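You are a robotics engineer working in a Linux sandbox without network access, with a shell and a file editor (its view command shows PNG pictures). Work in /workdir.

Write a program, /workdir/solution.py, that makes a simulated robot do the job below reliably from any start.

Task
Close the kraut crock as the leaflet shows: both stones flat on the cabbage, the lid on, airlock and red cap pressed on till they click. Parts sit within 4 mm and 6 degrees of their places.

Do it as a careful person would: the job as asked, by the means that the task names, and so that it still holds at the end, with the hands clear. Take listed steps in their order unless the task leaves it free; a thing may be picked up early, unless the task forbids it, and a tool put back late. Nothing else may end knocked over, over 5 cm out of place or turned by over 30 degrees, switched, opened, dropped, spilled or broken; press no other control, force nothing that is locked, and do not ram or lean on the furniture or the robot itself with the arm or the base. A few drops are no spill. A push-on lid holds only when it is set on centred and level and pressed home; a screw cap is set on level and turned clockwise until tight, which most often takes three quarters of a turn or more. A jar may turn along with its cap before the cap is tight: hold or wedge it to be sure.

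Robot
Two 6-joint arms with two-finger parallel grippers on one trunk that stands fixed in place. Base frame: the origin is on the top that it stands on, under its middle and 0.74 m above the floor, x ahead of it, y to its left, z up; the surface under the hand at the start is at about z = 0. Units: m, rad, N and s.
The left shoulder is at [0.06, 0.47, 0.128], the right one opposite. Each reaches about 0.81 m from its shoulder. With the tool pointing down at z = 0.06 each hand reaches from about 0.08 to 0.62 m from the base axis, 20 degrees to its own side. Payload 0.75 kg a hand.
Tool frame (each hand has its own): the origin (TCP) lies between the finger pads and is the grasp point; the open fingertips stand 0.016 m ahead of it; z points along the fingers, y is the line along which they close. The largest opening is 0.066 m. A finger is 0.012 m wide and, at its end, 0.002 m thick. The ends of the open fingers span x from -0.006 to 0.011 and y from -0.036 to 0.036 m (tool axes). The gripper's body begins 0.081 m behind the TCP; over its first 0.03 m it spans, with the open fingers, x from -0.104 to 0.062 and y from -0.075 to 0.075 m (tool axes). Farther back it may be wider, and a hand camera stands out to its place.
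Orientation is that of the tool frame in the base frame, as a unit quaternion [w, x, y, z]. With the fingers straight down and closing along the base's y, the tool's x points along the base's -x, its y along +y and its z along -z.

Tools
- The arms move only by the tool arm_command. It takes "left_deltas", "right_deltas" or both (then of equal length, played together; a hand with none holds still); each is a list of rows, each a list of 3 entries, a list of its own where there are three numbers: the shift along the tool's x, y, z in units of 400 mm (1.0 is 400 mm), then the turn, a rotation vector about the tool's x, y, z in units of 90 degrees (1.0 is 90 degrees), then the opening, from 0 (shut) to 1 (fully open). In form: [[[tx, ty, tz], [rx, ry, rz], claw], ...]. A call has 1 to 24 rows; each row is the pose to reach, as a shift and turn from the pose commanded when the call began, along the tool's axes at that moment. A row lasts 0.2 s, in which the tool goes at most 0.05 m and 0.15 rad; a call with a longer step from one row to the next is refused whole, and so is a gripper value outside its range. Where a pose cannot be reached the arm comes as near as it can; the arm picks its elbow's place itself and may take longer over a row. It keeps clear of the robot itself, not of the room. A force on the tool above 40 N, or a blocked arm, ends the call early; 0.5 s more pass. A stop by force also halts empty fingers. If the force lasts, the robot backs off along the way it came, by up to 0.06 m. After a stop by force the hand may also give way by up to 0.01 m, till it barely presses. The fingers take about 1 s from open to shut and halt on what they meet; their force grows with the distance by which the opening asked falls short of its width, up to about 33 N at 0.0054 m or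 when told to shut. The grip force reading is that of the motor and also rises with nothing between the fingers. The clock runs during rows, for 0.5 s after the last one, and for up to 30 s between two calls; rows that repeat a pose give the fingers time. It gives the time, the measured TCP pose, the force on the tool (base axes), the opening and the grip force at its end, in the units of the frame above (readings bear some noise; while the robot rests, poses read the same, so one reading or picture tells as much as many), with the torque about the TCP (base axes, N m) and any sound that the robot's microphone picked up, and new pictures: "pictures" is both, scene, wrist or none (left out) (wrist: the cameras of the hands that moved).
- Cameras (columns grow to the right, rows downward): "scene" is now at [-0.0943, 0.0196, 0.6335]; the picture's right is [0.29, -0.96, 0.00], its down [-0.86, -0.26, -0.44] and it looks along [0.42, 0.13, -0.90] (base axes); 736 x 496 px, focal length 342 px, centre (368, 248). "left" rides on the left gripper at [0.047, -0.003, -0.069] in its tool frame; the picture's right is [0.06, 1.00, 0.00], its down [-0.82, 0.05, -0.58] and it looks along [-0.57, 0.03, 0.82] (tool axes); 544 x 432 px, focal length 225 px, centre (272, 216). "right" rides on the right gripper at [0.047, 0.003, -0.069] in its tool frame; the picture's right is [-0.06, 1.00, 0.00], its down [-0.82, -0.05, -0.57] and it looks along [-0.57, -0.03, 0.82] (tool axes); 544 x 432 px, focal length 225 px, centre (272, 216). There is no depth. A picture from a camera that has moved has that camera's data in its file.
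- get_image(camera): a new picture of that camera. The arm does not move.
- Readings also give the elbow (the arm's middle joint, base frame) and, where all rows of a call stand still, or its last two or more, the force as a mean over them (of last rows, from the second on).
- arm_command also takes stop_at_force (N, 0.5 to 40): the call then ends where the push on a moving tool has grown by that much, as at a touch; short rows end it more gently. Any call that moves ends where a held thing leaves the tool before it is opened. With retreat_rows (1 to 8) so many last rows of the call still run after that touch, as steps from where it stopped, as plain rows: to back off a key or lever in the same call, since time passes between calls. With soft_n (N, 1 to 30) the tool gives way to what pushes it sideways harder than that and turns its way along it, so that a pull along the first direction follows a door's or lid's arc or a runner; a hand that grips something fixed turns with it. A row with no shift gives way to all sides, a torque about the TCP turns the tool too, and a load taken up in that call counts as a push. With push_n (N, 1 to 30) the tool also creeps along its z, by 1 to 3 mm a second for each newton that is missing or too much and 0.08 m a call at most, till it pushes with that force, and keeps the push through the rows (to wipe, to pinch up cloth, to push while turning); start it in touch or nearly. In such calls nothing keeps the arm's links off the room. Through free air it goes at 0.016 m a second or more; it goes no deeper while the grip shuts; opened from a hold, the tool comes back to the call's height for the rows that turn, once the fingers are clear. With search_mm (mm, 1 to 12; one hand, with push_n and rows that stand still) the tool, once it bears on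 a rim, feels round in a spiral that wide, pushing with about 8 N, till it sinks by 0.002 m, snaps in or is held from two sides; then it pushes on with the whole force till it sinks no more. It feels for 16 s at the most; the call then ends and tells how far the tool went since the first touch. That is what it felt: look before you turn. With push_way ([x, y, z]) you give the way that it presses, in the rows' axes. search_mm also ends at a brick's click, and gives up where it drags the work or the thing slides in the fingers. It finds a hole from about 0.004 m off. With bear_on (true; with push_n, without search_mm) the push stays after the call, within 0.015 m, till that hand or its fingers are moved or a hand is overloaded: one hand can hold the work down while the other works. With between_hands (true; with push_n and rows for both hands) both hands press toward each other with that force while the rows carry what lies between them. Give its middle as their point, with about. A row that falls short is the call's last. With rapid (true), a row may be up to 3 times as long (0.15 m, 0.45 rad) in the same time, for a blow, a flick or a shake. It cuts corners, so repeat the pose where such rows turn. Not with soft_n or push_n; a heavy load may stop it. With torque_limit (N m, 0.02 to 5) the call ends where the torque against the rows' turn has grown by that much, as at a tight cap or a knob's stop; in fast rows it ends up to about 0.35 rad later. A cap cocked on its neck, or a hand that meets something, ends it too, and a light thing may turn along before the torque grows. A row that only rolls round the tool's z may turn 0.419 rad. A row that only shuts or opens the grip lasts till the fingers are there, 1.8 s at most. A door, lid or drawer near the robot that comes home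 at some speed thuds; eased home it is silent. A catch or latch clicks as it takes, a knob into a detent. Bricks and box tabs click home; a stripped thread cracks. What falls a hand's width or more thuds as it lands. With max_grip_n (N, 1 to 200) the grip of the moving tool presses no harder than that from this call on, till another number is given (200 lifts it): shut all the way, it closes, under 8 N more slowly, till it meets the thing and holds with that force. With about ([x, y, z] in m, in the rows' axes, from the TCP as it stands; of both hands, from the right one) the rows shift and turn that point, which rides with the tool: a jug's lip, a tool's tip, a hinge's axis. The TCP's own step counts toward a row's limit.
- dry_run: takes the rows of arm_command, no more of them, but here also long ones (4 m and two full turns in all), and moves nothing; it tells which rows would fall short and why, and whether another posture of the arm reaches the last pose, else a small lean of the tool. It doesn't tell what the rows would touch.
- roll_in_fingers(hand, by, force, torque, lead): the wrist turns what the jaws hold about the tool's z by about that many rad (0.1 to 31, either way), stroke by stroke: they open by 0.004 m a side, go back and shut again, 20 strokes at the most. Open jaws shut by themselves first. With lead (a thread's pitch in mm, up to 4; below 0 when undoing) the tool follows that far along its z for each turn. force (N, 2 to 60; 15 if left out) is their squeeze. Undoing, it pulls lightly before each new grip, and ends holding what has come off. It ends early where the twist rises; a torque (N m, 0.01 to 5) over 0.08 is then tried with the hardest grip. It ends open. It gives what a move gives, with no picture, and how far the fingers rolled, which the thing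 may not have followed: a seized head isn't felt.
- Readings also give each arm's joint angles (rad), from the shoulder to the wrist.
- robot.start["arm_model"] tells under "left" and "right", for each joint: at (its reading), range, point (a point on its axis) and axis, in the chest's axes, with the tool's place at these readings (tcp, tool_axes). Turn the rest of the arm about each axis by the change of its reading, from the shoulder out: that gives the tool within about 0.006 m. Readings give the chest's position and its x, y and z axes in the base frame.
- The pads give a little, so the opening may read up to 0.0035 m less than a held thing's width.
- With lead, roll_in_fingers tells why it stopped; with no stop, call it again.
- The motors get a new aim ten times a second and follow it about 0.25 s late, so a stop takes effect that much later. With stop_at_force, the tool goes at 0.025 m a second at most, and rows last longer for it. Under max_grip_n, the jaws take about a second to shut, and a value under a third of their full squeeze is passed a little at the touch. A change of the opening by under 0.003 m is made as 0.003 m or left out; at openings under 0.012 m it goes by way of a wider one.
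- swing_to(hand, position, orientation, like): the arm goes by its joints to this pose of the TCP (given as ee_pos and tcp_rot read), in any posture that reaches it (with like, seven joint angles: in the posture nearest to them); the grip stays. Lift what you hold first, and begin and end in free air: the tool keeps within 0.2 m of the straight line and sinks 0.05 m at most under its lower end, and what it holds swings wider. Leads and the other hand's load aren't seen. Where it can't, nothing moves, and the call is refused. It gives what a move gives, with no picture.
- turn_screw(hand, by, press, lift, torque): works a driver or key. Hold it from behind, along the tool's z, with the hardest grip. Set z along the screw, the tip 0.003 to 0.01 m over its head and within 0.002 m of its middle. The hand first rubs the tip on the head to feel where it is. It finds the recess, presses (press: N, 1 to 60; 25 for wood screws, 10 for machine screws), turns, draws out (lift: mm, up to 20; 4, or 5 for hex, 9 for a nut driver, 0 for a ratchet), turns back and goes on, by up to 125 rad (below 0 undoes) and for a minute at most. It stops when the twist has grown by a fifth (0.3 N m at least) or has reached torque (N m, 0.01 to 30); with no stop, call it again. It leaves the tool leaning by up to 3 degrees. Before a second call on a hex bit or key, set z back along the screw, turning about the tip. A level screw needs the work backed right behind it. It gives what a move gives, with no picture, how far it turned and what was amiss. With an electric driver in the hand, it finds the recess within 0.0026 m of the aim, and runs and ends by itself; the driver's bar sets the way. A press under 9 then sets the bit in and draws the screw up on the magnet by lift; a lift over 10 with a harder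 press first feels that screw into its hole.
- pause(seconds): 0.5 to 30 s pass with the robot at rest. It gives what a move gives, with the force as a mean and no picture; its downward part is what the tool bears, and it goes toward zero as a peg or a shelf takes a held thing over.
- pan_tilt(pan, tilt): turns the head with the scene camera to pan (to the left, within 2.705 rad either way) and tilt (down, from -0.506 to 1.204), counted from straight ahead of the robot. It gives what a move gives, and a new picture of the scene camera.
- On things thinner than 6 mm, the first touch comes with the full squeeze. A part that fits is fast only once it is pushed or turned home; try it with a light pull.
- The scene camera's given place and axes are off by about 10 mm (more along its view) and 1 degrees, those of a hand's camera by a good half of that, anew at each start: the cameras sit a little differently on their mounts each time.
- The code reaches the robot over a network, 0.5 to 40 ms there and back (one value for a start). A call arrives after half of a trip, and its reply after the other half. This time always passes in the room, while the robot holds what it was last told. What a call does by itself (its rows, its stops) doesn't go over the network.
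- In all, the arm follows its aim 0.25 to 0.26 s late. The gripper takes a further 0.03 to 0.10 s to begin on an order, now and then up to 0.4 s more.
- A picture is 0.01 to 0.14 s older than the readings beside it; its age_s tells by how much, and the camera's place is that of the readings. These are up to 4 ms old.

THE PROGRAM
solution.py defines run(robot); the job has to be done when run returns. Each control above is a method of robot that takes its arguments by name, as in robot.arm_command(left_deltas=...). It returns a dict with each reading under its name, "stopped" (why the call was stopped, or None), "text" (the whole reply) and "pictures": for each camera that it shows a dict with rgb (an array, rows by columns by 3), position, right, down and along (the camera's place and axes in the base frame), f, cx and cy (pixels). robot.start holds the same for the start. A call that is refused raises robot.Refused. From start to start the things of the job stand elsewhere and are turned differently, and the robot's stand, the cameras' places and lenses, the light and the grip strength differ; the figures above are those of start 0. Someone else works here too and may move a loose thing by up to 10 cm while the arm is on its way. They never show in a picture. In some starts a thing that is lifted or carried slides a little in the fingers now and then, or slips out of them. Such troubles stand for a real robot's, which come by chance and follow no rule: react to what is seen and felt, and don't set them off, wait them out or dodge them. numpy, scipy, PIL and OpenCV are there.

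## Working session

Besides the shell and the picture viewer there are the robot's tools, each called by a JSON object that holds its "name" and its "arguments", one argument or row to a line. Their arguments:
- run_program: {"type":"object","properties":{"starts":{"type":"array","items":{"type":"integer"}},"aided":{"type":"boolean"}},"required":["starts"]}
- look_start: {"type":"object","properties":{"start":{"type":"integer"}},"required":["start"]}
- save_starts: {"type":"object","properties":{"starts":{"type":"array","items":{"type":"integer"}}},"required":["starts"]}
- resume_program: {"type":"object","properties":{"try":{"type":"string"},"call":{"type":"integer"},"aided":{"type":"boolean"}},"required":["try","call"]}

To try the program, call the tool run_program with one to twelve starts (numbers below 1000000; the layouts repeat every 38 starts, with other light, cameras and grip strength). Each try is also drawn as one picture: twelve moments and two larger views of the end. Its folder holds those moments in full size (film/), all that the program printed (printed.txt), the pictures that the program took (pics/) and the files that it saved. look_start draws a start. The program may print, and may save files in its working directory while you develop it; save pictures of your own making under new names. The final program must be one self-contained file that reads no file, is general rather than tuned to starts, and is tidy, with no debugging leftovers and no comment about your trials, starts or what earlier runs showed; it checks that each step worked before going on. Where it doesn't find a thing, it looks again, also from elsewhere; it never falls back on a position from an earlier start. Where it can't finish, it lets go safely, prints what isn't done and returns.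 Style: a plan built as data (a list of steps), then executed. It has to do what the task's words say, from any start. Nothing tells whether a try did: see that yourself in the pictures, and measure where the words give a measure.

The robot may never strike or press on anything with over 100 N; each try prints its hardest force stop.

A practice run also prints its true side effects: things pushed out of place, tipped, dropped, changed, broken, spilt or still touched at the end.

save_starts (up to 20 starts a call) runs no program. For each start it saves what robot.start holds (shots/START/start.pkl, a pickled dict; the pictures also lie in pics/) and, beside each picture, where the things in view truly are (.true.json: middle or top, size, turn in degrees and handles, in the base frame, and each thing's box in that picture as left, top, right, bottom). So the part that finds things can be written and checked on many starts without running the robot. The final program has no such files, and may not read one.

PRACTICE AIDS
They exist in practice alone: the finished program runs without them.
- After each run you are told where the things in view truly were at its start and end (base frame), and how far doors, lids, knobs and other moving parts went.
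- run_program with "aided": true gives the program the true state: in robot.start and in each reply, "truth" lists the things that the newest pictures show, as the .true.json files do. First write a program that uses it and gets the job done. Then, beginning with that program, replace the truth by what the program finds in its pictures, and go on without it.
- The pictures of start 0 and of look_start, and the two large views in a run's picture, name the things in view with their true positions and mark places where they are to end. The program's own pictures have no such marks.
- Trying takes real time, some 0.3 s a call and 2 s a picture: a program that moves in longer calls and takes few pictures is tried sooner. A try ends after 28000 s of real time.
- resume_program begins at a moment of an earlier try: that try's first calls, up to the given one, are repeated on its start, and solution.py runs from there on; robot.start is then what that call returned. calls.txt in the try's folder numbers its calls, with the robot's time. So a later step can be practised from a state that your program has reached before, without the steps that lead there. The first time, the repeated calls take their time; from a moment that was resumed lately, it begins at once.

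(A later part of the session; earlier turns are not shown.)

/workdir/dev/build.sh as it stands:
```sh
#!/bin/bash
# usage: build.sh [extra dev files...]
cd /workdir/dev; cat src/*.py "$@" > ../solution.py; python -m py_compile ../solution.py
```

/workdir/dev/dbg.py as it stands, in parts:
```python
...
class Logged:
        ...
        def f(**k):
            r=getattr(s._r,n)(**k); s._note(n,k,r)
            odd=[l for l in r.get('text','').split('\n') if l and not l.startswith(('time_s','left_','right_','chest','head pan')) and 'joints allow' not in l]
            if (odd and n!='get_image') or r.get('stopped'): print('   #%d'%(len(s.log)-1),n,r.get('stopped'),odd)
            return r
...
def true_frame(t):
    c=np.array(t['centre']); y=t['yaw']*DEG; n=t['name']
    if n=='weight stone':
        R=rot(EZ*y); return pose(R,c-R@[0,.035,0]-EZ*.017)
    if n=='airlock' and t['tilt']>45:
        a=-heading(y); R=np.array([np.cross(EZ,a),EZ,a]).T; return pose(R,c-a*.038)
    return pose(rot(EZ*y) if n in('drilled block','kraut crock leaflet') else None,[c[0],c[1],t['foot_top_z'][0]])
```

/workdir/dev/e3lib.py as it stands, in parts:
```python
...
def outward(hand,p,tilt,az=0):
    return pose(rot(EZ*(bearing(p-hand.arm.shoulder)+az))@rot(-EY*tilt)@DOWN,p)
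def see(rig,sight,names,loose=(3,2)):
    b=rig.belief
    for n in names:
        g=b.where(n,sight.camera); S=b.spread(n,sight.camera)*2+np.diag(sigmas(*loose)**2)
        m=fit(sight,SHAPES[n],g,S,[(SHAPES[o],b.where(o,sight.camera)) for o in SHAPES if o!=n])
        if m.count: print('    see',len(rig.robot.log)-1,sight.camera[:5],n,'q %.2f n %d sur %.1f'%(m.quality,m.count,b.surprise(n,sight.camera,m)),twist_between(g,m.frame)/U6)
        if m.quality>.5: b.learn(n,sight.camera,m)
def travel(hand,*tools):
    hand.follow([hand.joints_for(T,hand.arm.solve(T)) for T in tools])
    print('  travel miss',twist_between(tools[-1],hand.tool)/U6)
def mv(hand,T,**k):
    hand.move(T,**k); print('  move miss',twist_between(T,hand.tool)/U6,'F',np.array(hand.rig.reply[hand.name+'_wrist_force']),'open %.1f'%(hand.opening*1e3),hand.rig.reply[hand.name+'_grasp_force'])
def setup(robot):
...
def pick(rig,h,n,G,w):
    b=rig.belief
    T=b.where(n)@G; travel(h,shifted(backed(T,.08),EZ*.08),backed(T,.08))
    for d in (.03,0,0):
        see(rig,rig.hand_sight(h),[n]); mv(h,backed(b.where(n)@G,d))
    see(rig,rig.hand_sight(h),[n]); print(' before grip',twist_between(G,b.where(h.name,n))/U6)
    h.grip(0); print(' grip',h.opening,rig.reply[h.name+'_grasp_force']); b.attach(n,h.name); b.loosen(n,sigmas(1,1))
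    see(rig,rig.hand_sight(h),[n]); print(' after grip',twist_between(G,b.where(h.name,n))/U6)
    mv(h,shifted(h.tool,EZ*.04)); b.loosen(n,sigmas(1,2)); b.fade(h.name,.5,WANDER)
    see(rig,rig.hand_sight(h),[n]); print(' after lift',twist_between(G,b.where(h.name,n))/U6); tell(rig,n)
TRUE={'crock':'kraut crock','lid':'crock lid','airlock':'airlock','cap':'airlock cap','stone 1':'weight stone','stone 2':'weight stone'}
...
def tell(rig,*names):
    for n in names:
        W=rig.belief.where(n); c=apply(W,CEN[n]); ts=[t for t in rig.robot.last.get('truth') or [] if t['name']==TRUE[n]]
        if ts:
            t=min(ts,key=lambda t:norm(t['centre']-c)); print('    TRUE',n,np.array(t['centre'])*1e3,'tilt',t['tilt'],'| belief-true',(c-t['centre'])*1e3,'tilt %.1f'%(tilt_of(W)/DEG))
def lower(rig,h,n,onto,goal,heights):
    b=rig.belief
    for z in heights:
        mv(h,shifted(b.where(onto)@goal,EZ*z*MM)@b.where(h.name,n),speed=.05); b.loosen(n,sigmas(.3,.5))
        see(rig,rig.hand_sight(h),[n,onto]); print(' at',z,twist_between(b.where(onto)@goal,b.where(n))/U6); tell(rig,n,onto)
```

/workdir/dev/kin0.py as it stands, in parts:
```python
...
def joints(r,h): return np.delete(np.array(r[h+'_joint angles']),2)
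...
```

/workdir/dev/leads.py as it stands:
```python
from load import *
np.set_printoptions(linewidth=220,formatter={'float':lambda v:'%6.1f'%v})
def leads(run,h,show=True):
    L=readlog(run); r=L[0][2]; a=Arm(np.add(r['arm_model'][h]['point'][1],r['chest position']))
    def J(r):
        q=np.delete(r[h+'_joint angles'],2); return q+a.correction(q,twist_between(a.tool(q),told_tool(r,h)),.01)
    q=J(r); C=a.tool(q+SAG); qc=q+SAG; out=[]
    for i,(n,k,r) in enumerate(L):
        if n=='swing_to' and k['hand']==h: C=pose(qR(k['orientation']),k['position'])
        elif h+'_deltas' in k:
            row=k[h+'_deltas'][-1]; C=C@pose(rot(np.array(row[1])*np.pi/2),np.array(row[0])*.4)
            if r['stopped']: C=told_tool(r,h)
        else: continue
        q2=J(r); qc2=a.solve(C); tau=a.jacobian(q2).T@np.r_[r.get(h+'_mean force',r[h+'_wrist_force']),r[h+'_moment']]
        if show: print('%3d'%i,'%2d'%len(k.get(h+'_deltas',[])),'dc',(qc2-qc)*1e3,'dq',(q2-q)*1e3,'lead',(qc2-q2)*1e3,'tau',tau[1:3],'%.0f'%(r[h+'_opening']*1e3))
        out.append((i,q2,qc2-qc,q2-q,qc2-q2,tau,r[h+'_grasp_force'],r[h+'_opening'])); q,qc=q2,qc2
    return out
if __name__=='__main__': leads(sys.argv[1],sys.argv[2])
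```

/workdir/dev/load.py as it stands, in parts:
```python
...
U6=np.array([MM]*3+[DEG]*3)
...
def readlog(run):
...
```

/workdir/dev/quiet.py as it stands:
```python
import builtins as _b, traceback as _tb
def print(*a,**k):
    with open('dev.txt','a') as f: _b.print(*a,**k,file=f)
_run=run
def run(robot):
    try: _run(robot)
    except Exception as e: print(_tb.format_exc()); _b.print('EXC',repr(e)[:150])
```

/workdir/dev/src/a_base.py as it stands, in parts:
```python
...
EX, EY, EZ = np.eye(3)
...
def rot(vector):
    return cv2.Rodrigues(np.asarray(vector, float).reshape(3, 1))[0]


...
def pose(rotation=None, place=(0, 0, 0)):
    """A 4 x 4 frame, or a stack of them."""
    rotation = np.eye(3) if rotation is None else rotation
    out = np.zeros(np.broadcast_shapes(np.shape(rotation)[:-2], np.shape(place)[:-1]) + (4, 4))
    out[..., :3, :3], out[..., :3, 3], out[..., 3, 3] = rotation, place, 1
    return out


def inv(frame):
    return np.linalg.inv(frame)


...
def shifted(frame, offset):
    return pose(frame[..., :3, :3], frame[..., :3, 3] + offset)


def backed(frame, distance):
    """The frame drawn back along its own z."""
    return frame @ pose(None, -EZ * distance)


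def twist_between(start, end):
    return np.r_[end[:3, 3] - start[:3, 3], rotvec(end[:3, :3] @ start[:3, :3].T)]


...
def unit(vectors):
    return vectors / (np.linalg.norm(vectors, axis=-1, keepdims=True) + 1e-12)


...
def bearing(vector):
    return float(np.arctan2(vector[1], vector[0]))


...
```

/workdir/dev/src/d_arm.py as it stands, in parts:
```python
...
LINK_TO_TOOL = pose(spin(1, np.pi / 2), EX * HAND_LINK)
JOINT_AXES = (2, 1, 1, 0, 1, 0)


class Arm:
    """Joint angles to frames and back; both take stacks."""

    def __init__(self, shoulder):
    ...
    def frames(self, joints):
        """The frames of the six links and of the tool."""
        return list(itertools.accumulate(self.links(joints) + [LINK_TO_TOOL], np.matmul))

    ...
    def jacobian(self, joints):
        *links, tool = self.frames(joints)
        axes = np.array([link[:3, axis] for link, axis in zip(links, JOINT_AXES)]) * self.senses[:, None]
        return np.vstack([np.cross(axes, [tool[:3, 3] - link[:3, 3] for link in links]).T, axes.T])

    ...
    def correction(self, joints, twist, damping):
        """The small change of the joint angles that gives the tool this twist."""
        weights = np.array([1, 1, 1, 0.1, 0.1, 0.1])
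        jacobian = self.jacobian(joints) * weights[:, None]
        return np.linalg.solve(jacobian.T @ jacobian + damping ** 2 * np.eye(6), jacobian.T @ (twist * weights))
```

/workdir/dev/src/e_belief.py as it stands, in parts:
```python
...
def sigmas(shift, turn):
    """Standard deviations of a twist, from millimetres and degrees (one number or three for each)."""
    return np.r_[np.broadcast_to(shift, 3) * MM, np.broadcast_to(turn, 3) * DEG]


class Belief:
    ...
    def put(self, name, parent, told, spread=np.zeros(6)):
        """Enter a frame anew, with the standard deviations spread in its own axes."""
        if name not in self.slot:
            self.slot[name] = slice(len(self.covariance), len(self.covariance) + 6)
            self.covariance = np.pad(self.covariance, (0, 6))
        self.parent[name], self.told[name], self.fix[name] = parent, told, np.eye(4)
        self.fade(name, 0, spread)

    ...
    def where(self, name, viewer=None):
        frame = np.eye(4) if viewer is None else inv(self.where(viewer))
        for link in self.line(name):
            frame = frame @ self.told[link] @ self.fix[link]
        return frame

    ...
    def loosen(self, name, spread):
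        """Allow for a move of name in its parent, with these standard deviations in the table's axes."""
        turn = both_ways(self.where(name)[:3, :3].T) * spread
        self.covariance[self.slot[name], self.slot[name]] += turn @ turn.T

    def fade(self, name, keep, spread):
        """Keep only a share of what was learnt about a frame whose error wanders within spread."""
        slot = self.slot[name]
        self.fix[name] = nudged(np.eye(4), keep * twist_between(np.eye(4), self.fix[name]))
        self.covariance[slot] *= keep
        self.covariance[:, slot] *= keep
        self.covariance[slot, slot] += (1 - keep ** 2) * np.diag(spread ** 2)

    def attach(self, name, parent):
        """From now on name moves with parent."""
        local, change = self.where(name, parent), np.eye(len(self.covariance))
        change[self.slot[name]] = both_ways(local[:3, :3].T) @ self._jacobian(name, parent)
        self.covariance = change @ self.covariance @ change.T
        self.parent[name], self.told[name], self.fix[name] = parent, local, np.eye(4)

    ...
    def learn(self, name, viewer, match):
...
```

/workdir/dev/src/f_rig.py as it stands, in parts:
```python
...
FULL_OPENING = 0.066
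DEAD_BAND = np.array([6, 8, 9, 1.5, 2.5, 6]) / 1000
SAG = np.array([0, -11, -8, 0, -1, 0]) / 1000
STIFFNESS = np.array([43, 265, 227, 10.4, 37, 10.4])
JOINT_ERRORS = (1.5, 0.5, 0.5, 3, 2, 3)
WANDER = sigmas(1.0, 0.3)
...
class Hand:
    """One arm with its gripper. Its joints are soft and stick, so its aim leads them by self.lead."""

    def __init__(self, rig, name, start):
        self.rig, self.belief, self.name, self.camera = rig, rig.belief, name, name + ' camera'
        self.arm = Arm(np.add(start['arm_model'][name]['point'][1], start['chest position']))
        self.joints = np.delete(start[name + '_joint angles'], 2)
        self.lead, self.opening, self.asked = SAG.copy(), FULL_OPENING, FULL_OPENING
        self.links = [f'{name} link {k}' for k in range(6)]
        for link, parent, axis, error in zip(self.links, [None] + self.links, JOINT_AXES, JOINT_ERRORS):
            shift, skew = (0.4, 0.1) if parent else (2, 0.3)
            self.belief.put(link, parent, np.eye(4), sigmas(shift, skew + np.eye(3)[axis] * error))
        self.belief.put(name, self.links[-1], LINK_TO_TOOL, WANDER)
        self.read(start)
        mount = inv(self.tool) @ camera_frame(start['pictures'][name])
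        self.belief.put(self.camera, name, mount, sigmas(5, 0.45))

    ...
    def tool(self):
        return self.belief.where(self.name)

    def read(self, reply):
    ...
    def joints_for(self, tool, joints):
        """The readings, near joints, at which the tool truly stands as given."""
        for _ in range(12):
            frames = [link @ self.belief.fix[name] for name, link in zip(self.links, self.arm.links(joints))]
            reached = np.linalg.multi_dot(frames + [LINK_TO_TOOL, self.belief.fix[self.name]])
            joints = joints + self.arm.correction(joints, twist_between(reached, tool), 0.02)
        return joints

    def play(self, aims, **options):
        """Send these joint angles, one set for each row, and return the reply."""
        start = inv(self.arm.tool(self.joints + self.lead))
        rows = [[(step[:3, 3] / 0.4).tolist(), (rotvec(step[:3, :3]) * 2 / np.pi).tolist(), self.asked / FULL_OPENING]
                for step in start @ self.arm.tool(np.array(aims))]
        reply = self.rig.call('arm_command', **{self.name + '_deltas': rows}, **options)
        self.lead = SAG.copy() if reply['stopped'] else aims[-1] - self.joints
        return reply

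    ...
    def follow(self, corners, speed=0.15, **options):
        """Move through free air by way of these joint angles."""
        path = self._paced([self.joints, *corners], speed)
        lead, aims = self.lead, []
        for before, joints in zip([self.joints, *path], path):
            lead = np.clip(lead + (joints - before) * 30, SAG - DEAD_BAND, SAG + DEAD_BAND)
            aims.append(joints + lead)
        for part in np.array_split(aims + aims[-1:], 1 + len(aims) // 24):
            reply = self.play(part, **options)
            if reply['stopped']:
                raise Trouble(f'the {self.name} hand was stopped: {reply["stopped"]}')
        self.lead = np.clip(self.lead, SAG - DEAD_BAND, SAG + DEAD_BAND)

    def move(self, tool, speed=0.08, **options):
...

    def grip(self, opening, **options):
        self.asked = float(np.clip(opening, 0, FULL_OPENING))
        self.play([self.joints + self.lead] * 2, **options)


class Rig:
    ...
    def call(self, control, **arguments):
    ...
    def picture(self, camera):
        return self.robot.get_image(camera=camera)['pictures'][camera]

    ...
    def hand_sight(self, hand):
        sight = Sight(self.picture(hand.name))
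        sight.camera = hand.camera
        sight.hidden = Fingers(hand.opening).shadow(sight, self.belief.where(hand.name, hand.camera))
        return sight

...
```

View /tmp/s.png

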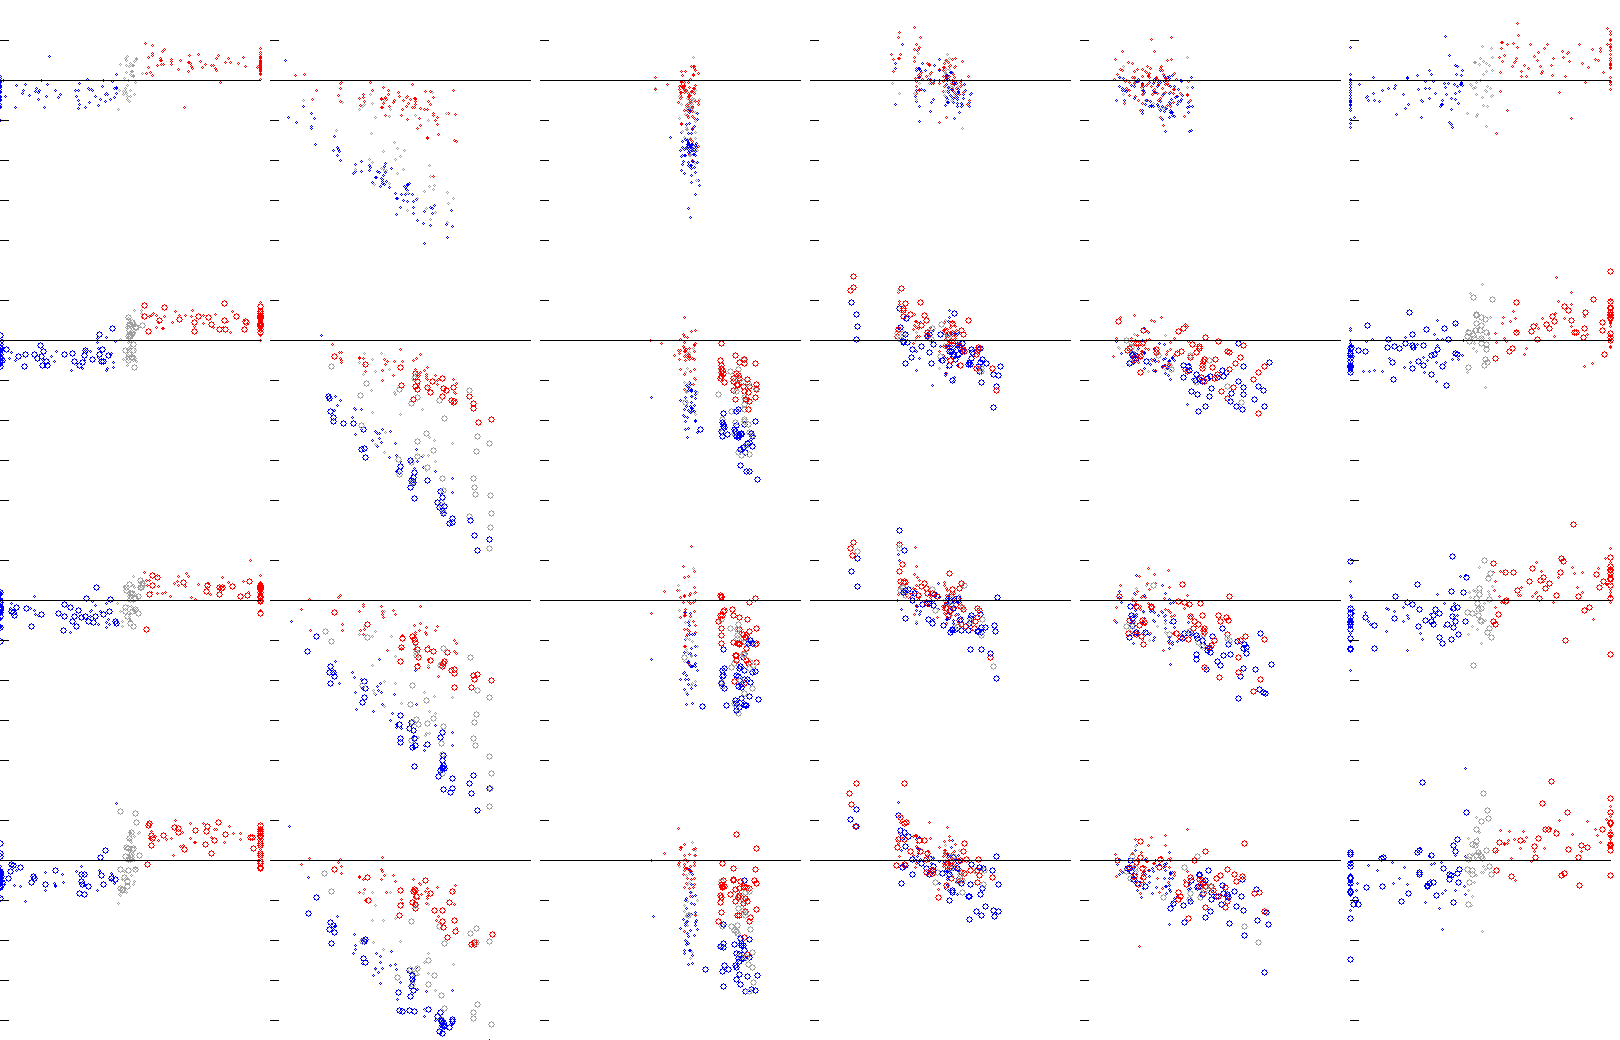

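```bash
cd /workdir/dev; cat > t15.py <<'E'
from leads import *
from scipy.optimize import least_squares
a=Arm([.06,-.47,.128]); DD=pickle.load(open('leads.pkl','rb'))
def basis(q,load):
    F=a.frames(q); ax=a.jacobian(q)[3:].T; p=[f[:3,3] for f in F]
    def t(v,n): return np.cross(v,-EZ)@ax.T*(np.arange(6)<n)
    return np.array([t(unit(p[2]-p[1]),2),t(F[1][:3,0],2),t(F[2][:3,0],3),t(F[6][:3,2],6),t(F[6][:3,0],6),load*(-a.jacobian(q)[2])])
def prep(ss):
    D=[d for s in ss for d in DD[s]]
    return D,np.array([basis(d[1],d[6]>10 and d[7]>.02) for d in D]),np.array([d[3] for d in D]),np.array([d[4] for d in D])
def model(x,B,dq):
    g=np.einsum('k,nkj->nj',np.r_[x[:5],3.0],B)*x[5:11]
    return -g+np.sign(dq)*(x[11:17]+x[17:23]*abs(g))
x0=np.r_[6,0,3,.6,0,[20,4,4,15,12,50],[4,3,3,1,1,4],[.3]*6]
for ss in ((8,),(9,),(18,),(3,8,9,18)):
    D,B,dq,lead=prep(ss); ok=abs(dq)>.005
    r=least_squares(lambda x:np.r_[((model(x,B,dq)-lead*1e3)*ok).ravel()/2.5,(x-x0)/(abs(x0)+.3)],x0,loss='soft_l1')
    x=r.x; print(ss,'m',x[:5].round(2).tolist(),'c',x[5:11],'d',x[11:17],'mu',x[17:23].round(2).tolist())
    e=(model(x,B,dq)-lead*1e3); print('   rms',np.sqrt((e*e*ok).sum(0)/ok.sum(0)))
al=ok.all(1); print(al.sum(),'cart',np.std([a.jacobian(d[1])@v/1e3/U6 for d,v,k in zip(D,e,al) if k],0).round(2).tolist()); print(np.corrcoef(e[al].T).round(2).tolist())
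print('autocorr',[np.corrcoef(e[1:,j][ok[1:,j]&ok[:-1,j]],e[:-1,j][ok[1:,j]&ok[:-1,j]])[0,1].round(2) for j in range(6)])
for s in (8,9,18):
    L=readlog(f'009_start{s}'); F=np.array([r['right_wrist_force'][2] for n,k,r in L if 'right_deltas' in k]); ld=np.array([r['right_grasp_force']>10 for n,k,r in L if 'right_deltas' in k]); print(F[ld].mean()-F[~ld].mean())
E
python t15.py
```

```text
(8,) m [2.94, 0.22, 1.41, 0.42, -0.08] c [  20.0    6.1    6.1   20.0   14.9   51.9] d [   4.4    2.8    5.3    1.6    0.8    3.7] mu [0.3, 0.42, 0.1, 0.27, 0.18, 0.24]
   rms [   1.9    2.4    3.5    3.6    3.5    4.1]
(9,) m [3.16, 0.08, 1.57, 0.27, -0.05] c [  20.0    6.2    5.2   28.6   23.4   49.9] d [   3.0    4.5    8.3    0.9    1.2    4.4] mu [0.3, 0.31, -0.13, 0.16, 0.13, 0.29]
   rms [   2.4    3.6    5.5    3.6    4.5    4.7]
(18,) m [3.87, 0.29, 1.45, 0.38, -0.06] c [  20.0    5.5    5.8   30.0   15.3   53.4] d [   5.1    4.6    5.7    1.2    0.9    5.3] mu [0.3, 0.36, 0.16, 0.13, 0.09, 0.25]
   rms [   2.7    3.3    5.6    3.9    4.1    5.3]
(3, 8, 9, 18) m [3.23, 0.03, 1.68, 0.33, -0.04] c [  20.0    5.9    5.4   28.0   18.6   44.1] d [   4.0    4.1    6.8    1.3    1.1    4.4] mu [0.3, 0.36, 0.02, 0.15, 0.11, 0.23]
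   rms [   2.5    3.2    5.0    3.7    4.0    4.6]
213 cart [0.91, 0.86, 1.32, 0.18, 0.15, 0.17]
[[1.0, 0.03, 0.03, -0.53, -0.0, 0.63], [0.03, 1.0, -0.58, -0.09, 0.2, 0.02], [0.03, -0.58, 1.0, 0.0, -0.71, 0.03], [-0.53, -0.09, 0.0, 1.0, 0.0, -0.7], [-0.0, 0.2, -0.71, 0.0, 1.0, 0.03], [0.63, 0.02, 0.03, -0.7, 0.03, 1.0]]
autocorr [np.float64(0.11), np.float64(0.22), np.float64(0.24), np.float64(-0.12), np.float64(0.16), np.float64(0.01)]
-4.3429779871191
-4.311131404402576
-4.227011439007978
```

```bash
cd /workdir/dev; python - <<'E'
p='src/f_rig.py'; s=open(p).read()
s=s.replace('''DEAD_BAND = np.array([6, 8, 9, 1.5, 2.5, 6]) / 1000
SAG = np.array([0, -11, -8, 0, -1, 0]) / 1000
STIFFNESS = np.array([43, 265, 227, 10.4, 37, 10.4])
''','')
s=s.replace('''    """One arm with its gripper. Its joints are soft and stick, so its aim leads them by self.lead."""''','''    """One arm with its gripper: joints is what it reads, aim what it was last told."""''')
s=s.replace('''        self.lead, self.opening, self.asked = SAG.copy(), FULL_OPENING, FULL_OPENING
''','''        self.load, self.opening, self.asked = 0.0, FULL_OPENING, FULL_OPENING
        self.aim = self.arm.aim(self.joints, 0, self.load)
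''')
s=s.replace("inv(self.arm.tool(self.joints + self.lead))","inv(self.arm.tool(self.aim))")
s=s.replace("self.lead = SAG.copy() if reply['stopped'] else aims[-1] - self.joints","self.aim = self.joints if reply['stopped'] else aims[-1]")
s=s.replace(s[s.index("        lead, aims = self.lead, []"):s.index("        for part in np.array_split")],'''        trends = np.diff([self.joints, *path], axis=0) * len(path)
        aims = [self.arm.aim(joints, trend, self.load) for joints, trend in zip(path, trends)]
''')
s=s.replace("        self.lead = np.clip(self.lead, SAG - DEAD_BAND, SAG + DEAD_BAND)\n","        self.aim = self.aim - 0.4 * np.clip(path[-1] - self.joints, -0.02, 0.02)\n")
s=s.replace("self.play([self.joints + self.lead] * 2, **options)","self.play([self.arm.aim(self.joints, 0, self.load)], **options)")
s=s.replace('''    def grip(self, opening, **options):
        self.asked = float(np.clip(opening, 0, FULL_OPENING))
        self.play([self.arm.aim(self.joints, 0, self.load)], **options)
''','''    def grip(self, opening, **options):
        self.asked = float(np.clip(opening, 0, FULL_OPENING))
        self.play([self.arm.aim(self.joints, 0, self.load)] * 8, **options)
''')
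open(p,'w').write(s)
p='src/d_arm.py'; s=open(p).read()
s=s.replace('''JOINT_AXES = (2, 1, 1, 0, 1, 0)
''','''JOINT_AXES = (2, 1, 1, 0, 1, 0)
LINK_MOMENTS = np.array([(0, 0, 0), (0.84, 0, 4.22), (2.24, 0, 0), (0, 0, 0), (0, 0, 0), (0.44, 0, 0.05)])  # N m
GIVE = np.array([20, 4.4, 4.1, 21, 14, 35]) / 1000  # rad for each N m
SLACK = np.array([4.0, 4.1, 5.0, 1.3, 1.1, 4.4]) / 1000  # rad by which friction holds a joint back
SLACK_UNDER_LOAD = np.array([0.2, 0.36, 0.17, 0.15, 0.11, 0.2])
''')
s=s.rstrip('\n')+'''

    def aim(self, joints, trend, load):
        """What to tell the soft, sticky joints so that they come to these angles, moving by trend.

        load is the downward force on the tool; below zero the tool presses down on something.
        """
        links, jacobian = self.frames(joints), self.jacobian(joints)
        moments = np.cumsum([link[:3, :3] @ moment for link, moment in zip(links, LINK_MOMENTS)][::-1], axis=0)[::-1]
        sag = GIVE * ((np.cross(EZ, moments) * jacobian[3:].T).sum(1) - load * jacobian[2])
        return joints - sag + np.tanh(trend / 0.003) * (SLACK + SLACK_UNDER_LOAD * abs(sag))

'''
open(p,'w').write(s)
s=open('e3lib.py').read()
s=s.replace("    mv(h,shifted(h.tool,EZ*.04));","    h.load={'lid':4,'airlock':.2,'cap':.05}.get(n,2.7); mv(h,shifted(h.tool,EZ*.04));")
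open('e3lib.py','w').write(s)
E
cat > e5.py <<'E'
def push(rig,R,n,onto,goal,G,forces):
    b=rig.belief; J=R.arm.jacobian(R.joints)
    for f in forces:
        T=b.where(onto)@goal@b.where('right',n); q=R.joints_for(shifted(T,EZ*(R.tool[2,3]-T[2,3])),R.joints)
        aim=R.arm.aim(q,R.arm.correction(q,np.r_[0,0,-.02*(f>0),0,0,0],.01),-f)
        r=R.play(list(np.linspace(R.aim,aim,5)[1:])+[aim]*3)
        W=np.r_[r.get('right_mean force',r['right_wrist_force']),r['right_moment']]
        print(' PUSH',f,'miss',(R.joints-q)*1e3,'W',W); b.loosen(n,sigmas(.5,1)); b.fade('right',.8,WANDER)
        see(rig,rig.hand_sight(R),[n,onto]); print(' at',twist_between(b.where(onto)@goal,b.where(n))/U6,'in hand',twist_between(G,b.where('right',n))/U6); tell(rig,n,onto)
def run(robot):
    rig=setup(robot); b=rig.belief; L,R=rig.hands; K=b.where('crock')
    travel(L,outward(L,K[:3,3]+[0,.20,.24],.8,-.3))
    see(rig,rig.hand_sight(L),['crock']); see(rig,rig.hand_sight(R),['crock','lid'])
    n='lid'; S=b.where(n); G=inv(S)@outward(R,S[:3,3]+EZ*.031,.3)@pose(None,[-.0025,0,-.009])
    pick(rig,R,n,G,.0395)
    goal=pose((outward(R,K[:3,3],.3)@inv(G))[:3,:3],[0,0,.117])
    travel(R,shifted(R.tool,EZ*.24)); rig.picture('left'); travel(R,shifted(b.where('crock')@goal@G,EZ*.05)); rig.picture('left')
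    lower(rig,R,n,'crock',goal,[30,15,15,5]); R.load=-1; lower(rig,R,n,'crock',goal,[0]); R.load=0
    R.grip(.066); b.attach(n,'crock'); b.loosen(n,sigmas(1,1)); mv(R,backed(R.tool,.06)); see(rig,rig.hand_sight(R),[n]); tell(rig,n,'crock')
    n='airlock'; G=pose(np.array([-EZ,EX,-EY]).T@rot(EY*.45),[0,0,.052])@pose(None,[-.002,0,-.004])
    pick(rig,R,n,G,.032)
    goal=pose(b.where('lid')[:3,:3].T@(outward(R,K[:3,3],np.pi/2-.45,.4)@inv(G))[:3,:3],[0,0,.039-.0196])
    goal=pose(rot(EZ*bearing(goal[:3,0])),goal[:3,3])
    travel(R,shifted(R.tool,EZ*.12)); travel(R,shifted(b.where('lid')@goal@G,EZ*.1))
    print('q',R.joints.round(2).tolist())
    lower(rig,R,n,'lid',goal,[45,28,25,25]); rig.picture('left'); lower(rig,R,n,'lid',goal,[17,12])
    rig.picture('left'); rig.picture('scene')
    push(rig,R,n,'lid',goal,G,(2,4,6,9,12,16,20,25,0))
    R.grip(.066); b.attach(n,'lid'); b.loosen(n,sigmas(1,1)); mv(R,backed(R.tool,.06)); see(rig,rig.hand_sight(R),[n,'lid']); tell(rig,n,'lid')
    n='cap'; S=b.where(n); G=inv(S)@outward(R,S[:3,3]+EZ*.0105,.35)@pose(None,[-.0025,0,-.009])
    pick(rig,R,n,G,.039)
    goal=pose(b.where('airlock')[:3,:3].T@(outward(R,K[:3,3],.35)@inv(G))[:3,:3],[0,0,.066]); goal=pose(rot(EZ*bearing(goal[:3,0])),goal[:3,3])
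    travel(R,shifted(R.tool,EZ*.24)); rig.picture('left'); travel(R,shifted(b.where('airlock')@goal@G,EZ*.05)); rig.picture('left')
    lower(rig,R,n,'airlock',goal,[35,18,15,15]); rig.picture('left'); lower(rig,R,n,'airlock',goal,[9])
    push(rig,R,n,'airlock',goal,G,(2,4,6,9,12,16,20,25,0)); rig.picture('left')
    R.grip(.066); b.attach(n,'airlock'); b.loosen(n,sigmas(1,1)); mv(R,backed(R.tool,.05)); see(rig,rig.hand_sight(R),[n,'airlock']); tell(rig,n,'airlock'); rig.picture('left')
E
./build.sh dbg.py e3lib.py e5.py quiet.py; rm -rf ../runs/009*/pics ../runs/009*/film
```

```text
(no output)
```

{"name": "run_program", "arguments": {
  "starts": [18,14],
  "aided": true
}}

```text
start 18: the program ran to its end; ended at 156 s after 136 calls; force stops 1, the hardest at 43 N; side effects: none; picture: runs/010_start18/film.png
truly, at the start (base frame, m): kraut crock middle [0.338, -0.002, 0.063], turned -105.0 degrees; weight stone middle [0.121, 0.049, 0.017], turned 104.0 degrees; weight stone middle [0.218, 0.354, 0.017], turned 67.0 degrees; crock lid middle [0.163, -0.274, 0.02], turned -103.0 degrees; airlock middle [0.474, -0.358, 0.016], turned 92.0 degrees; airlock cap middle [0.338, -0.187, 0.007], turned -140.0 degrees; drilled block middle [0.324, -0.376, 0.014], turned -86.0 degrees; kraut crock leaflet middle [0.616, 0.087, 0.133], turned -88.0 degrees
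truly, at the end (base frame, m): kraut crock middle [0.338, -0.002, 0.063], turned -105.0 degrees; weight stone middle [0.121, 0.049, 0.017], turned 104.0 degrees; weight stone middle [0.218, 0.354, 0.017], turned 67.0 degrees; crock lid middle [0.338, 0.0, 0.137], turned -107.0 degrees; airlock middle [0.564, -0.354, 0.016], turned -7.0 degrees; airlock cap middle [0.308, -0.048, 0.139], turned 55.0 degrees; kraut crock leaflet middle [0.616, 0.087, 0.133], turned -88.0 degrees; drilled block middle [0.324, -0.376, 0.014], turned -86.0 degrees

start 14: the program ran to its end; ended at 44 s after 37 calls; force stops 1, the hardest at 51 N; side effects: kraut lid is still touched; picture: runs/010_start14/film.png
truly, at the start (base frame, m): kraut crock middle [0.334, -0.109, 0.063], turned -158.0 degrees; weight stone middle [0.15, 0.105, 0.017], turned -56.0 degrees; weight stone middle [0.197, 0.33, 0.017], turned -24.0 degrees; crock lid middle [0.117, -0.274, 0.02], turned 18.0 degrees; airlock middle [0.256, -0.297, 0.016], turned -91.0 degrees; airlock cap middle [0.471, -0.31, 0.007], turned 119.0 degrees; kraut crock leaflet middle [0.581, 0.077, 0.133], turned -68.0 degrees; drilled block middle [0.345, -0.418, 0.014], turned -84.0 degrees
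truly, at the end (base frame, m): kraut crock middle [0.334, -0.109, 0.063], turned -158.0 degrees; weight stone middle [0.15, 0.105, 0.017], turned -56.0 degrees; weight stone middle [0.197, 0.33, 0.017], turned -24.0 degrees; crock lid middle [0.333, -0.11, 0.137], turned -5.0 degrees; airlock middle [0.256, -0.297, 0.016], turned -91.0 degrees; airlock cap middle [0.471, -0.31, 0.007], turned 119.0 degrees; drilled block middle [0.345, -0.418, 0.014], turned -84.0 degrees; kraut crock leaflet middle [0.581, 0.077, 0.133], turned -68.0 degrees
EXC Trouble('the right hand was stopped: stopped in row 6 (right hand): the force on the tool passed its limit at 51 N (the readings are from after the st
```

```bash
cd /workdir/dev; tail -n +20 ../runs/010_start14/dev.txt | head -40 | cut -c1-250; sed -n 20,85p ../runs/010_start18/dev.txt | cut -c1-250;  python leads.py 010_start14 right | tail -8
```

```text
    TRUE lid [ 118. -275.   59.] tilt 0 | belief-true [ 0.3 -1.4 -0. ] tilt 0.5
  travel miss [ 0.8 -0.4 -0.5  0.1  0.1 -0.2]
  travel miss [-0.7  0.3 -0.8 -0.1  0.1  0.4]
  move miss [ 0.1  1.2  1.4  0.2 -0.1  0.2] F [ 0.9 -0.3 -2.3] open 39.6 32.8
    see 23 right lid q 0.84 n 217 sur 160.6 [-0.1 -4.3  3.1  0.2 -0.1 -0.1]
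 at 30 [ 0.1  1.3 27.5  0.1 -0.1  0.2]
    TRUE lid [ 335. -108.  162.] tilt 0 | belief-true [-0.6 -1.5  2. ] tilt 0.1
    TRUE crock [ 334. -109.   63.] tilt 0 | belief-true [ 0.4 -1.8 -0.5] tilt 0.0
  move miss [-0.1  0.8  2.  -0.1 -0.   0.2] F [ 0.6  0.6 -3.2] open 39.6 32.5
    see 25 right lid q 0.83 n 217 sur 10.3 [-0.  -1.   0.8  0.1  0.   0. ]
 at 15 [-0.1  0.7 16.  -0.1  0.   0.2]
    TRUE lid [ 335. -108.  151.] tilt 0 | belief-true [-0.7 -2.   1.5] tilt 0.1
    TRUE crock [ 334. -109.   63.] tilt 0 | belief-true [ 0.4 -1.8 -0.5] tilt 0.0
  move miss [-0.1  0.9 -0.8  0.   0.1 -0. ] F [ 3.4  3.4 -3.1] open 39.6 32.7
    see 27 right lid q 0.84 n 217 sur 0.7 [-0.  -0.3  0.2  0.  -0.  -0. ]
 at 15 [-0.2  0.9 14.   0.   0.1 -0. ]
    TRUE lid [ 335. -108.  149.] tilt 0 | belief-true [-0.8 -1.9  1.5] tilt 0.1
    TRUE crock [ 334. -109.   63.] tilt 0 | belief-true [ 0.4 -1.8 -0.5] tilt 0.0
  move miss [-1.1  0.   0.6  0.2 -0.  -0.1] F [ 0.3  1.6 -2.7] open 39.6 32.8
    see 29 right lid q 0.85 n 217 sur 0.1 [ 0.  -0.1  0.1  0.   0.   0. ]
 at 5 [-1.1  0.2  5.5  0.2 -0.  -0.1]
    TRUE lid [ 334. -109.  141.] tilt 0 | belief-true [-0.7 -1.7  1. ] tilt 0.2
    TRUE crock [ 334. -109.   63.] tilt 0 | belief-true [ 0.4 -1.8 -0.5] tilt 0.0
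  move miss [-0.6  0.3 -0.1 -0.1  0.1  0.2] F [-0.2 -0.2  1.5] open 39.6 33.1
    see 31 right lid q 0.85 n 213 sur 11.0 [-0.1  0.4 -1.3 -0.2 -0.  -0. ]
 at 0 [-1.  -0.2  0.7  0.  -0.   0.2]
    TRUE lid [ 333. -110.  137.] tilt 0 | belief-true [ 0.4 -1.   0.2] tilt 0.0
    TRUE crock [ 334. -109.   63.] tilt 0 | belief-true [ 0.4 -1.8 -0.5] tilt 0.0
  move miss [ 0.5 -1.6 -1.2 -0.2  0.  -0.1] F [ 0.  -0.1 -2.9] open 65.7 0.0
    see 34 right lid q 0.84 n 274 sur 1.6 [ 0.1 -0.3 -1.5  0.3  0.1  0.1]
    TRUE lid [ 333. -110.  137.] tilt 0 | belief-true [ 0.3 -1.4  0.9] tilt 0.1
    TRUE crock [ 334. -109.   63.] tilt 0 | belief-true [ 0.4 -1.7 -0.5] tilt 0.0
  travel miss [-0.3  1.4  1.   0.3 -0.   0. ]
    see 36 right airlock q 0.88 n 127 sur 1.8 [-0.6 -0.9  1.8  0.   0.2 -0.7]
   #37 arm_command stopped in row 6 (right hand): the force on the tool passed its limit at 51 N (the readings are from after the stop); the commanded pose is now the measured one ['stops so far: 1, the hardest at 51 N', 'stopped in row 6 (right hand
Traceback (most recent call last):
  File "solution.py", line 814, in run
    try: _run(robot)
         ~~~~^^^^^^^
  File "solution.py", line 793, in run
 after lift [-0.3 -0.4 -0.2 -0.2 -0.1 -0.3]
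q [0.85, 0.08, 1.64, 1.01, 0.6, -1.14]
  move miss [-0.8  1.2  0.3  0.3  0.2  0.1] F [-0.1  0.4  1.2] open 0.0 24.5
    see 52 right airlock q 0.39 n 112 sur 26.1 [-8.5 -0.3 -2.6 -2.1  0.2  0.7]
    see 52 right lid q 0.76 n 72 sur 0.2 [-0.2  0.2 -0.2 -0.  -0.1  0.2]
 at 45 [-1.3  1.8 45.2  0.3  0.1  0.2]
    TRUE airlock [ 564. -354.   16.] tilt 90 | belief-true [-230.1  352.3  206.2] tilt 0.4
    TRUE lid [338.  -2. 137.] tilt 0 | belief-true [-2.8 -1.2  2.1] tilt 0.2
  move miss [-0.2  0.8  0.4 -0.2 -0.3  0.2] F [-0.3  0.6  0.8] open 0.0 24.1
    see 54 right airlock q 0.34 n 110 sur 16.8 [-6.   0.7 -2.5  0.5 -0.6  4.1]
    see 54 right lid q 0.83 n 208 sur 0.8 [-0.3 -0.4 -0.1  0.   0.  -0.1]
 at 28 [-0.2  0.7 28.8 -0.2 -0.2  0.3]
    TRUE airlock [ 564. -354.   16.] tilt 90 | belief-true [-229.2  351.5  189.7] tilt 0.3
    TRUE lid [338.  -2. 137.] tilt 0 | belief-true [-2.8 -1.2  2. ] tilt 0.2
  move miss [-0.9  0.5  2.2 -0.1 -0.1  0.4] F [-0.2  0.9  2.1] open 0.0 24.2
    see 56 right airlock q 0.40 n 108 sur 25.6 [-8.6  1.5 -1.8 -2.9  0.2  0.6]Traceback (most recent call last):
  File "/workdir/dev/leads.py", line 18, in <module>
    if __name__=='__main__': leads(sys.argv[1],sys.argv[2])
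                             ~~~~~^^^^^^^^^^^^^^^^^^^^^^^^^
  File "/workdir/dev/leads.py", line 7, in leads
    q=J(r); C=a.tool(q+SAG); qc=q+SAG; out=[]
                       ^^^
NameError: name 'SAG' is not defined
```

View /workdir/runs/010_start18/film.png

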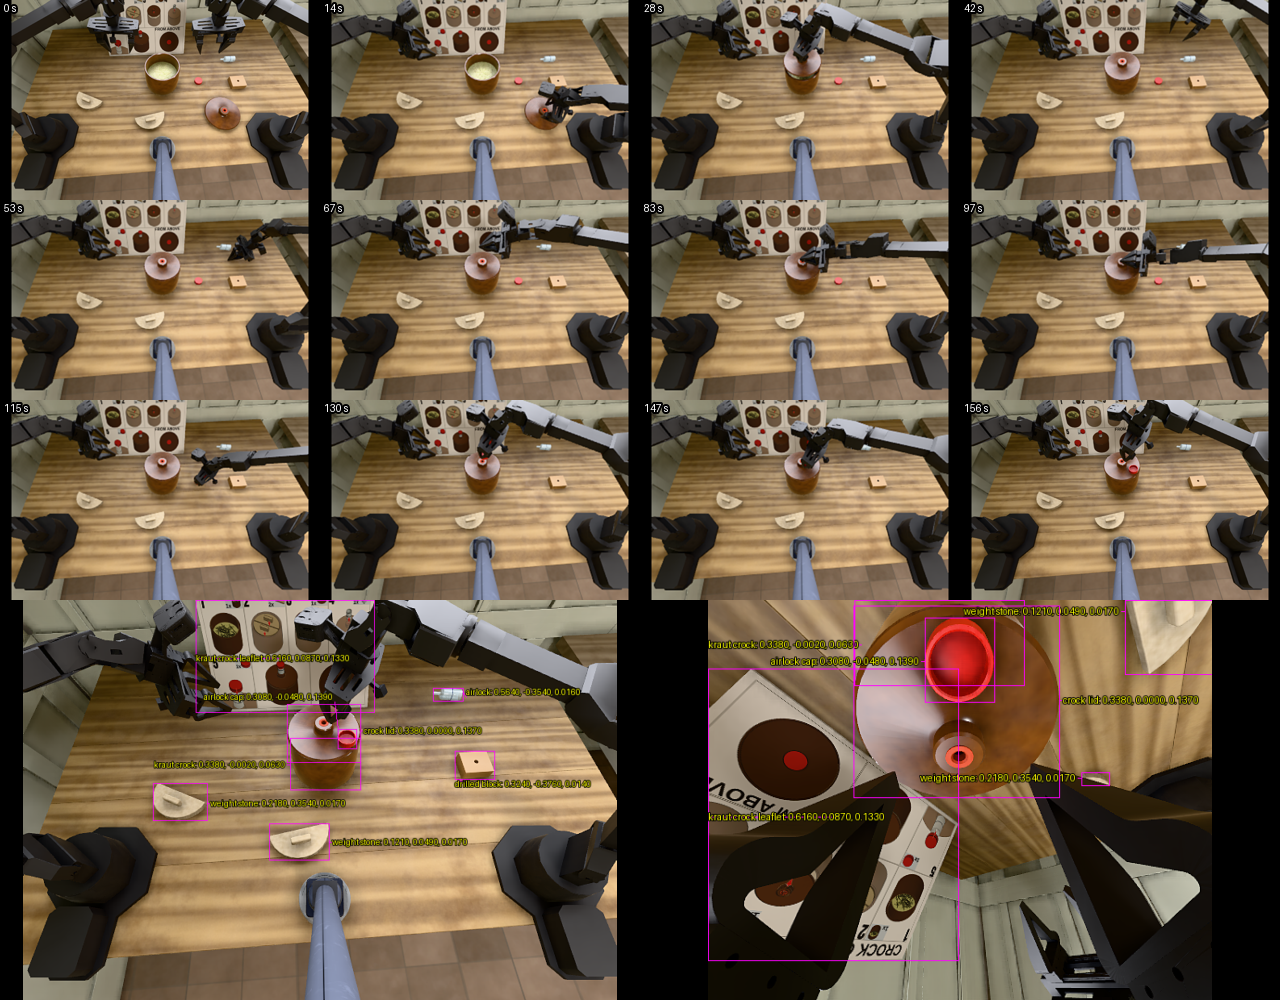

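```bash
cd /workdir/dev; python - <<'E'
s=open('e3lib.py').read()
s=s.replace("        if m.quality>.5: b.learn(n,sight.camera,m)\n","        if m.quality>.5: b.learn(n,sight.camera,m)\n    return m.quality>.5\n")
s=s.replace("        see(rig,rig.hand_sight(h),[n]); mv(h,backed(b.where(n)@G,d))\n","""        if not see(rig,rig.hand_sight(h),[n]):
            old=b.where(n); rig.call('pause',seconds=1); rig.picture('scene'); T=true_frame(rig.robot.truth[TRUE[n]])
            if n in('lid','cap'): T[:3,:3]=old[:3,:3]
            b.put(n,None,T); b.loosen(n,sigmas((3,3,0),(0,0,3 if n[0] in 'sa' else 0))); return pick(rig,h,n,G,w)
        mv(h,backed(b.where(n)@G,d))
""")
open('e3lib.py','w').write(s)
E
sed -i 's/C=a.tool(q+SAG); qc=q+SAG/qc=a.aim(q,0,0); C=a.tool(qc)/' leads.py
./build.sh dbg.py e3lib.py e5.py quiet.py
```

```text
(no output)
```

{"name": "run_program", "arguments": {
  "starts": [8,9],
  "aided": true
}}

```text
start 8: the program ran to its end; ended at 53 s after 47 calls; force stops 0; side effects: none; picture: runs/011_start8/film.png
truly, at the start (base frame, m): kraut crock middle [0.267, -0.045, 0.063], turned -86.0 degrees; weight stone middle [0.327, 0.178, 0.017], turned 110.0 degrees; weight stone middle [0.175, 0.158, 0.017], turned 109.0 degrees; crock lid middle [0.238, -0.247, 0.02], turned 101.0 degrees; airlock middle [0.474, -0.362, 0.016], turned -82.0 degrees; airlock cap middle [0.123, -0.068, 0.007], turned 61.0 degrees; drilled block middle [0.31, -0.425, 0.014], turned -83.0 degrees; kraut crock leaflet middle [0.62, -0.121, 0.133], turned -85.0 degrees
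truly, at the end (base frame, m): kraut crock middle [0.267, -0.045, 0.063], turned -86.0 degrees; weight stone middle [0.327, 0.178, 0.017], turned 110.0 degrees; weight stone middle [0.175, 0.158, 0.017], turned 109.0 degrees; crock lid middle [0.268, -0.047, 0.137], turned 113.0 degrees; airlock middle [0.472, -0.338, 0.016], turned -168.0 degrees; airlock cap middle [0.123, -0.068, 0.007], turned 61.0 degrees; drilled block middle [0.31, -0.425, 0.014], turned -83.0 degrees; kraut crock leaflet middle [0.62, -0.121, 0.133], turned -85.0 degrees
EXC Trouble('the right hand was stopped: stopped in row 6 (right hand): the held thing left the tool; the commanded pose is now the measured one')

start 9: the program ran to its end; ended at 153 s after 134 calls; force stops 0; side effects: none; picture: runs/011_start9/film.png
truly, at the start (base frame, m): kraut crock middle [0.292, -0.072, 0.063], turned -98.0 degrees; weight stone middle [0.247, 0.126, 0.017], turned -155.0 degrees; weight stone middle [0.195, 0.341, 0.017], turned -92.0 degrees; crock lid middle [0.197, -0.298, 0.02], turned -29.0 degrees; airlock middle [0.414, -0.51, 0.016], turned -129.0 degrees; airlock cap middle [0.34, -0.572, 0.007], turned 171.0 degrees; kraut crock leaflet middle [0.539, 0.013, 0.133], turned -78.0 degrees; drilled block middle [0.31, -0.461, 0.014], turned -89.0 degrees
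truly, at the end (base frame, m): kraut crock middle [0.292, -0.072, 0.063], turned -98.0 degrees; weight stone middle [0.247, 0.126, 0.017], turned -155.0 degrees; weight stone middle [0.195, 0.341, 0.017], turned -92.0 degrees; crock lid middle [0.291, -0.073, 0.137], turned -19.0 degrees; airlock middle [0.291, -0.073, 0.174], turned -97.0 degrees; airlock cap middle [0.291, -0.073, 0.209], turned -105.0 degrees; kraut crock leaflet middle [0.539, 0.013, 0.133], turned -78.0 degrees; drilled block middle [0.31, -0.461, 0.014], turned -89.0 degrees
```

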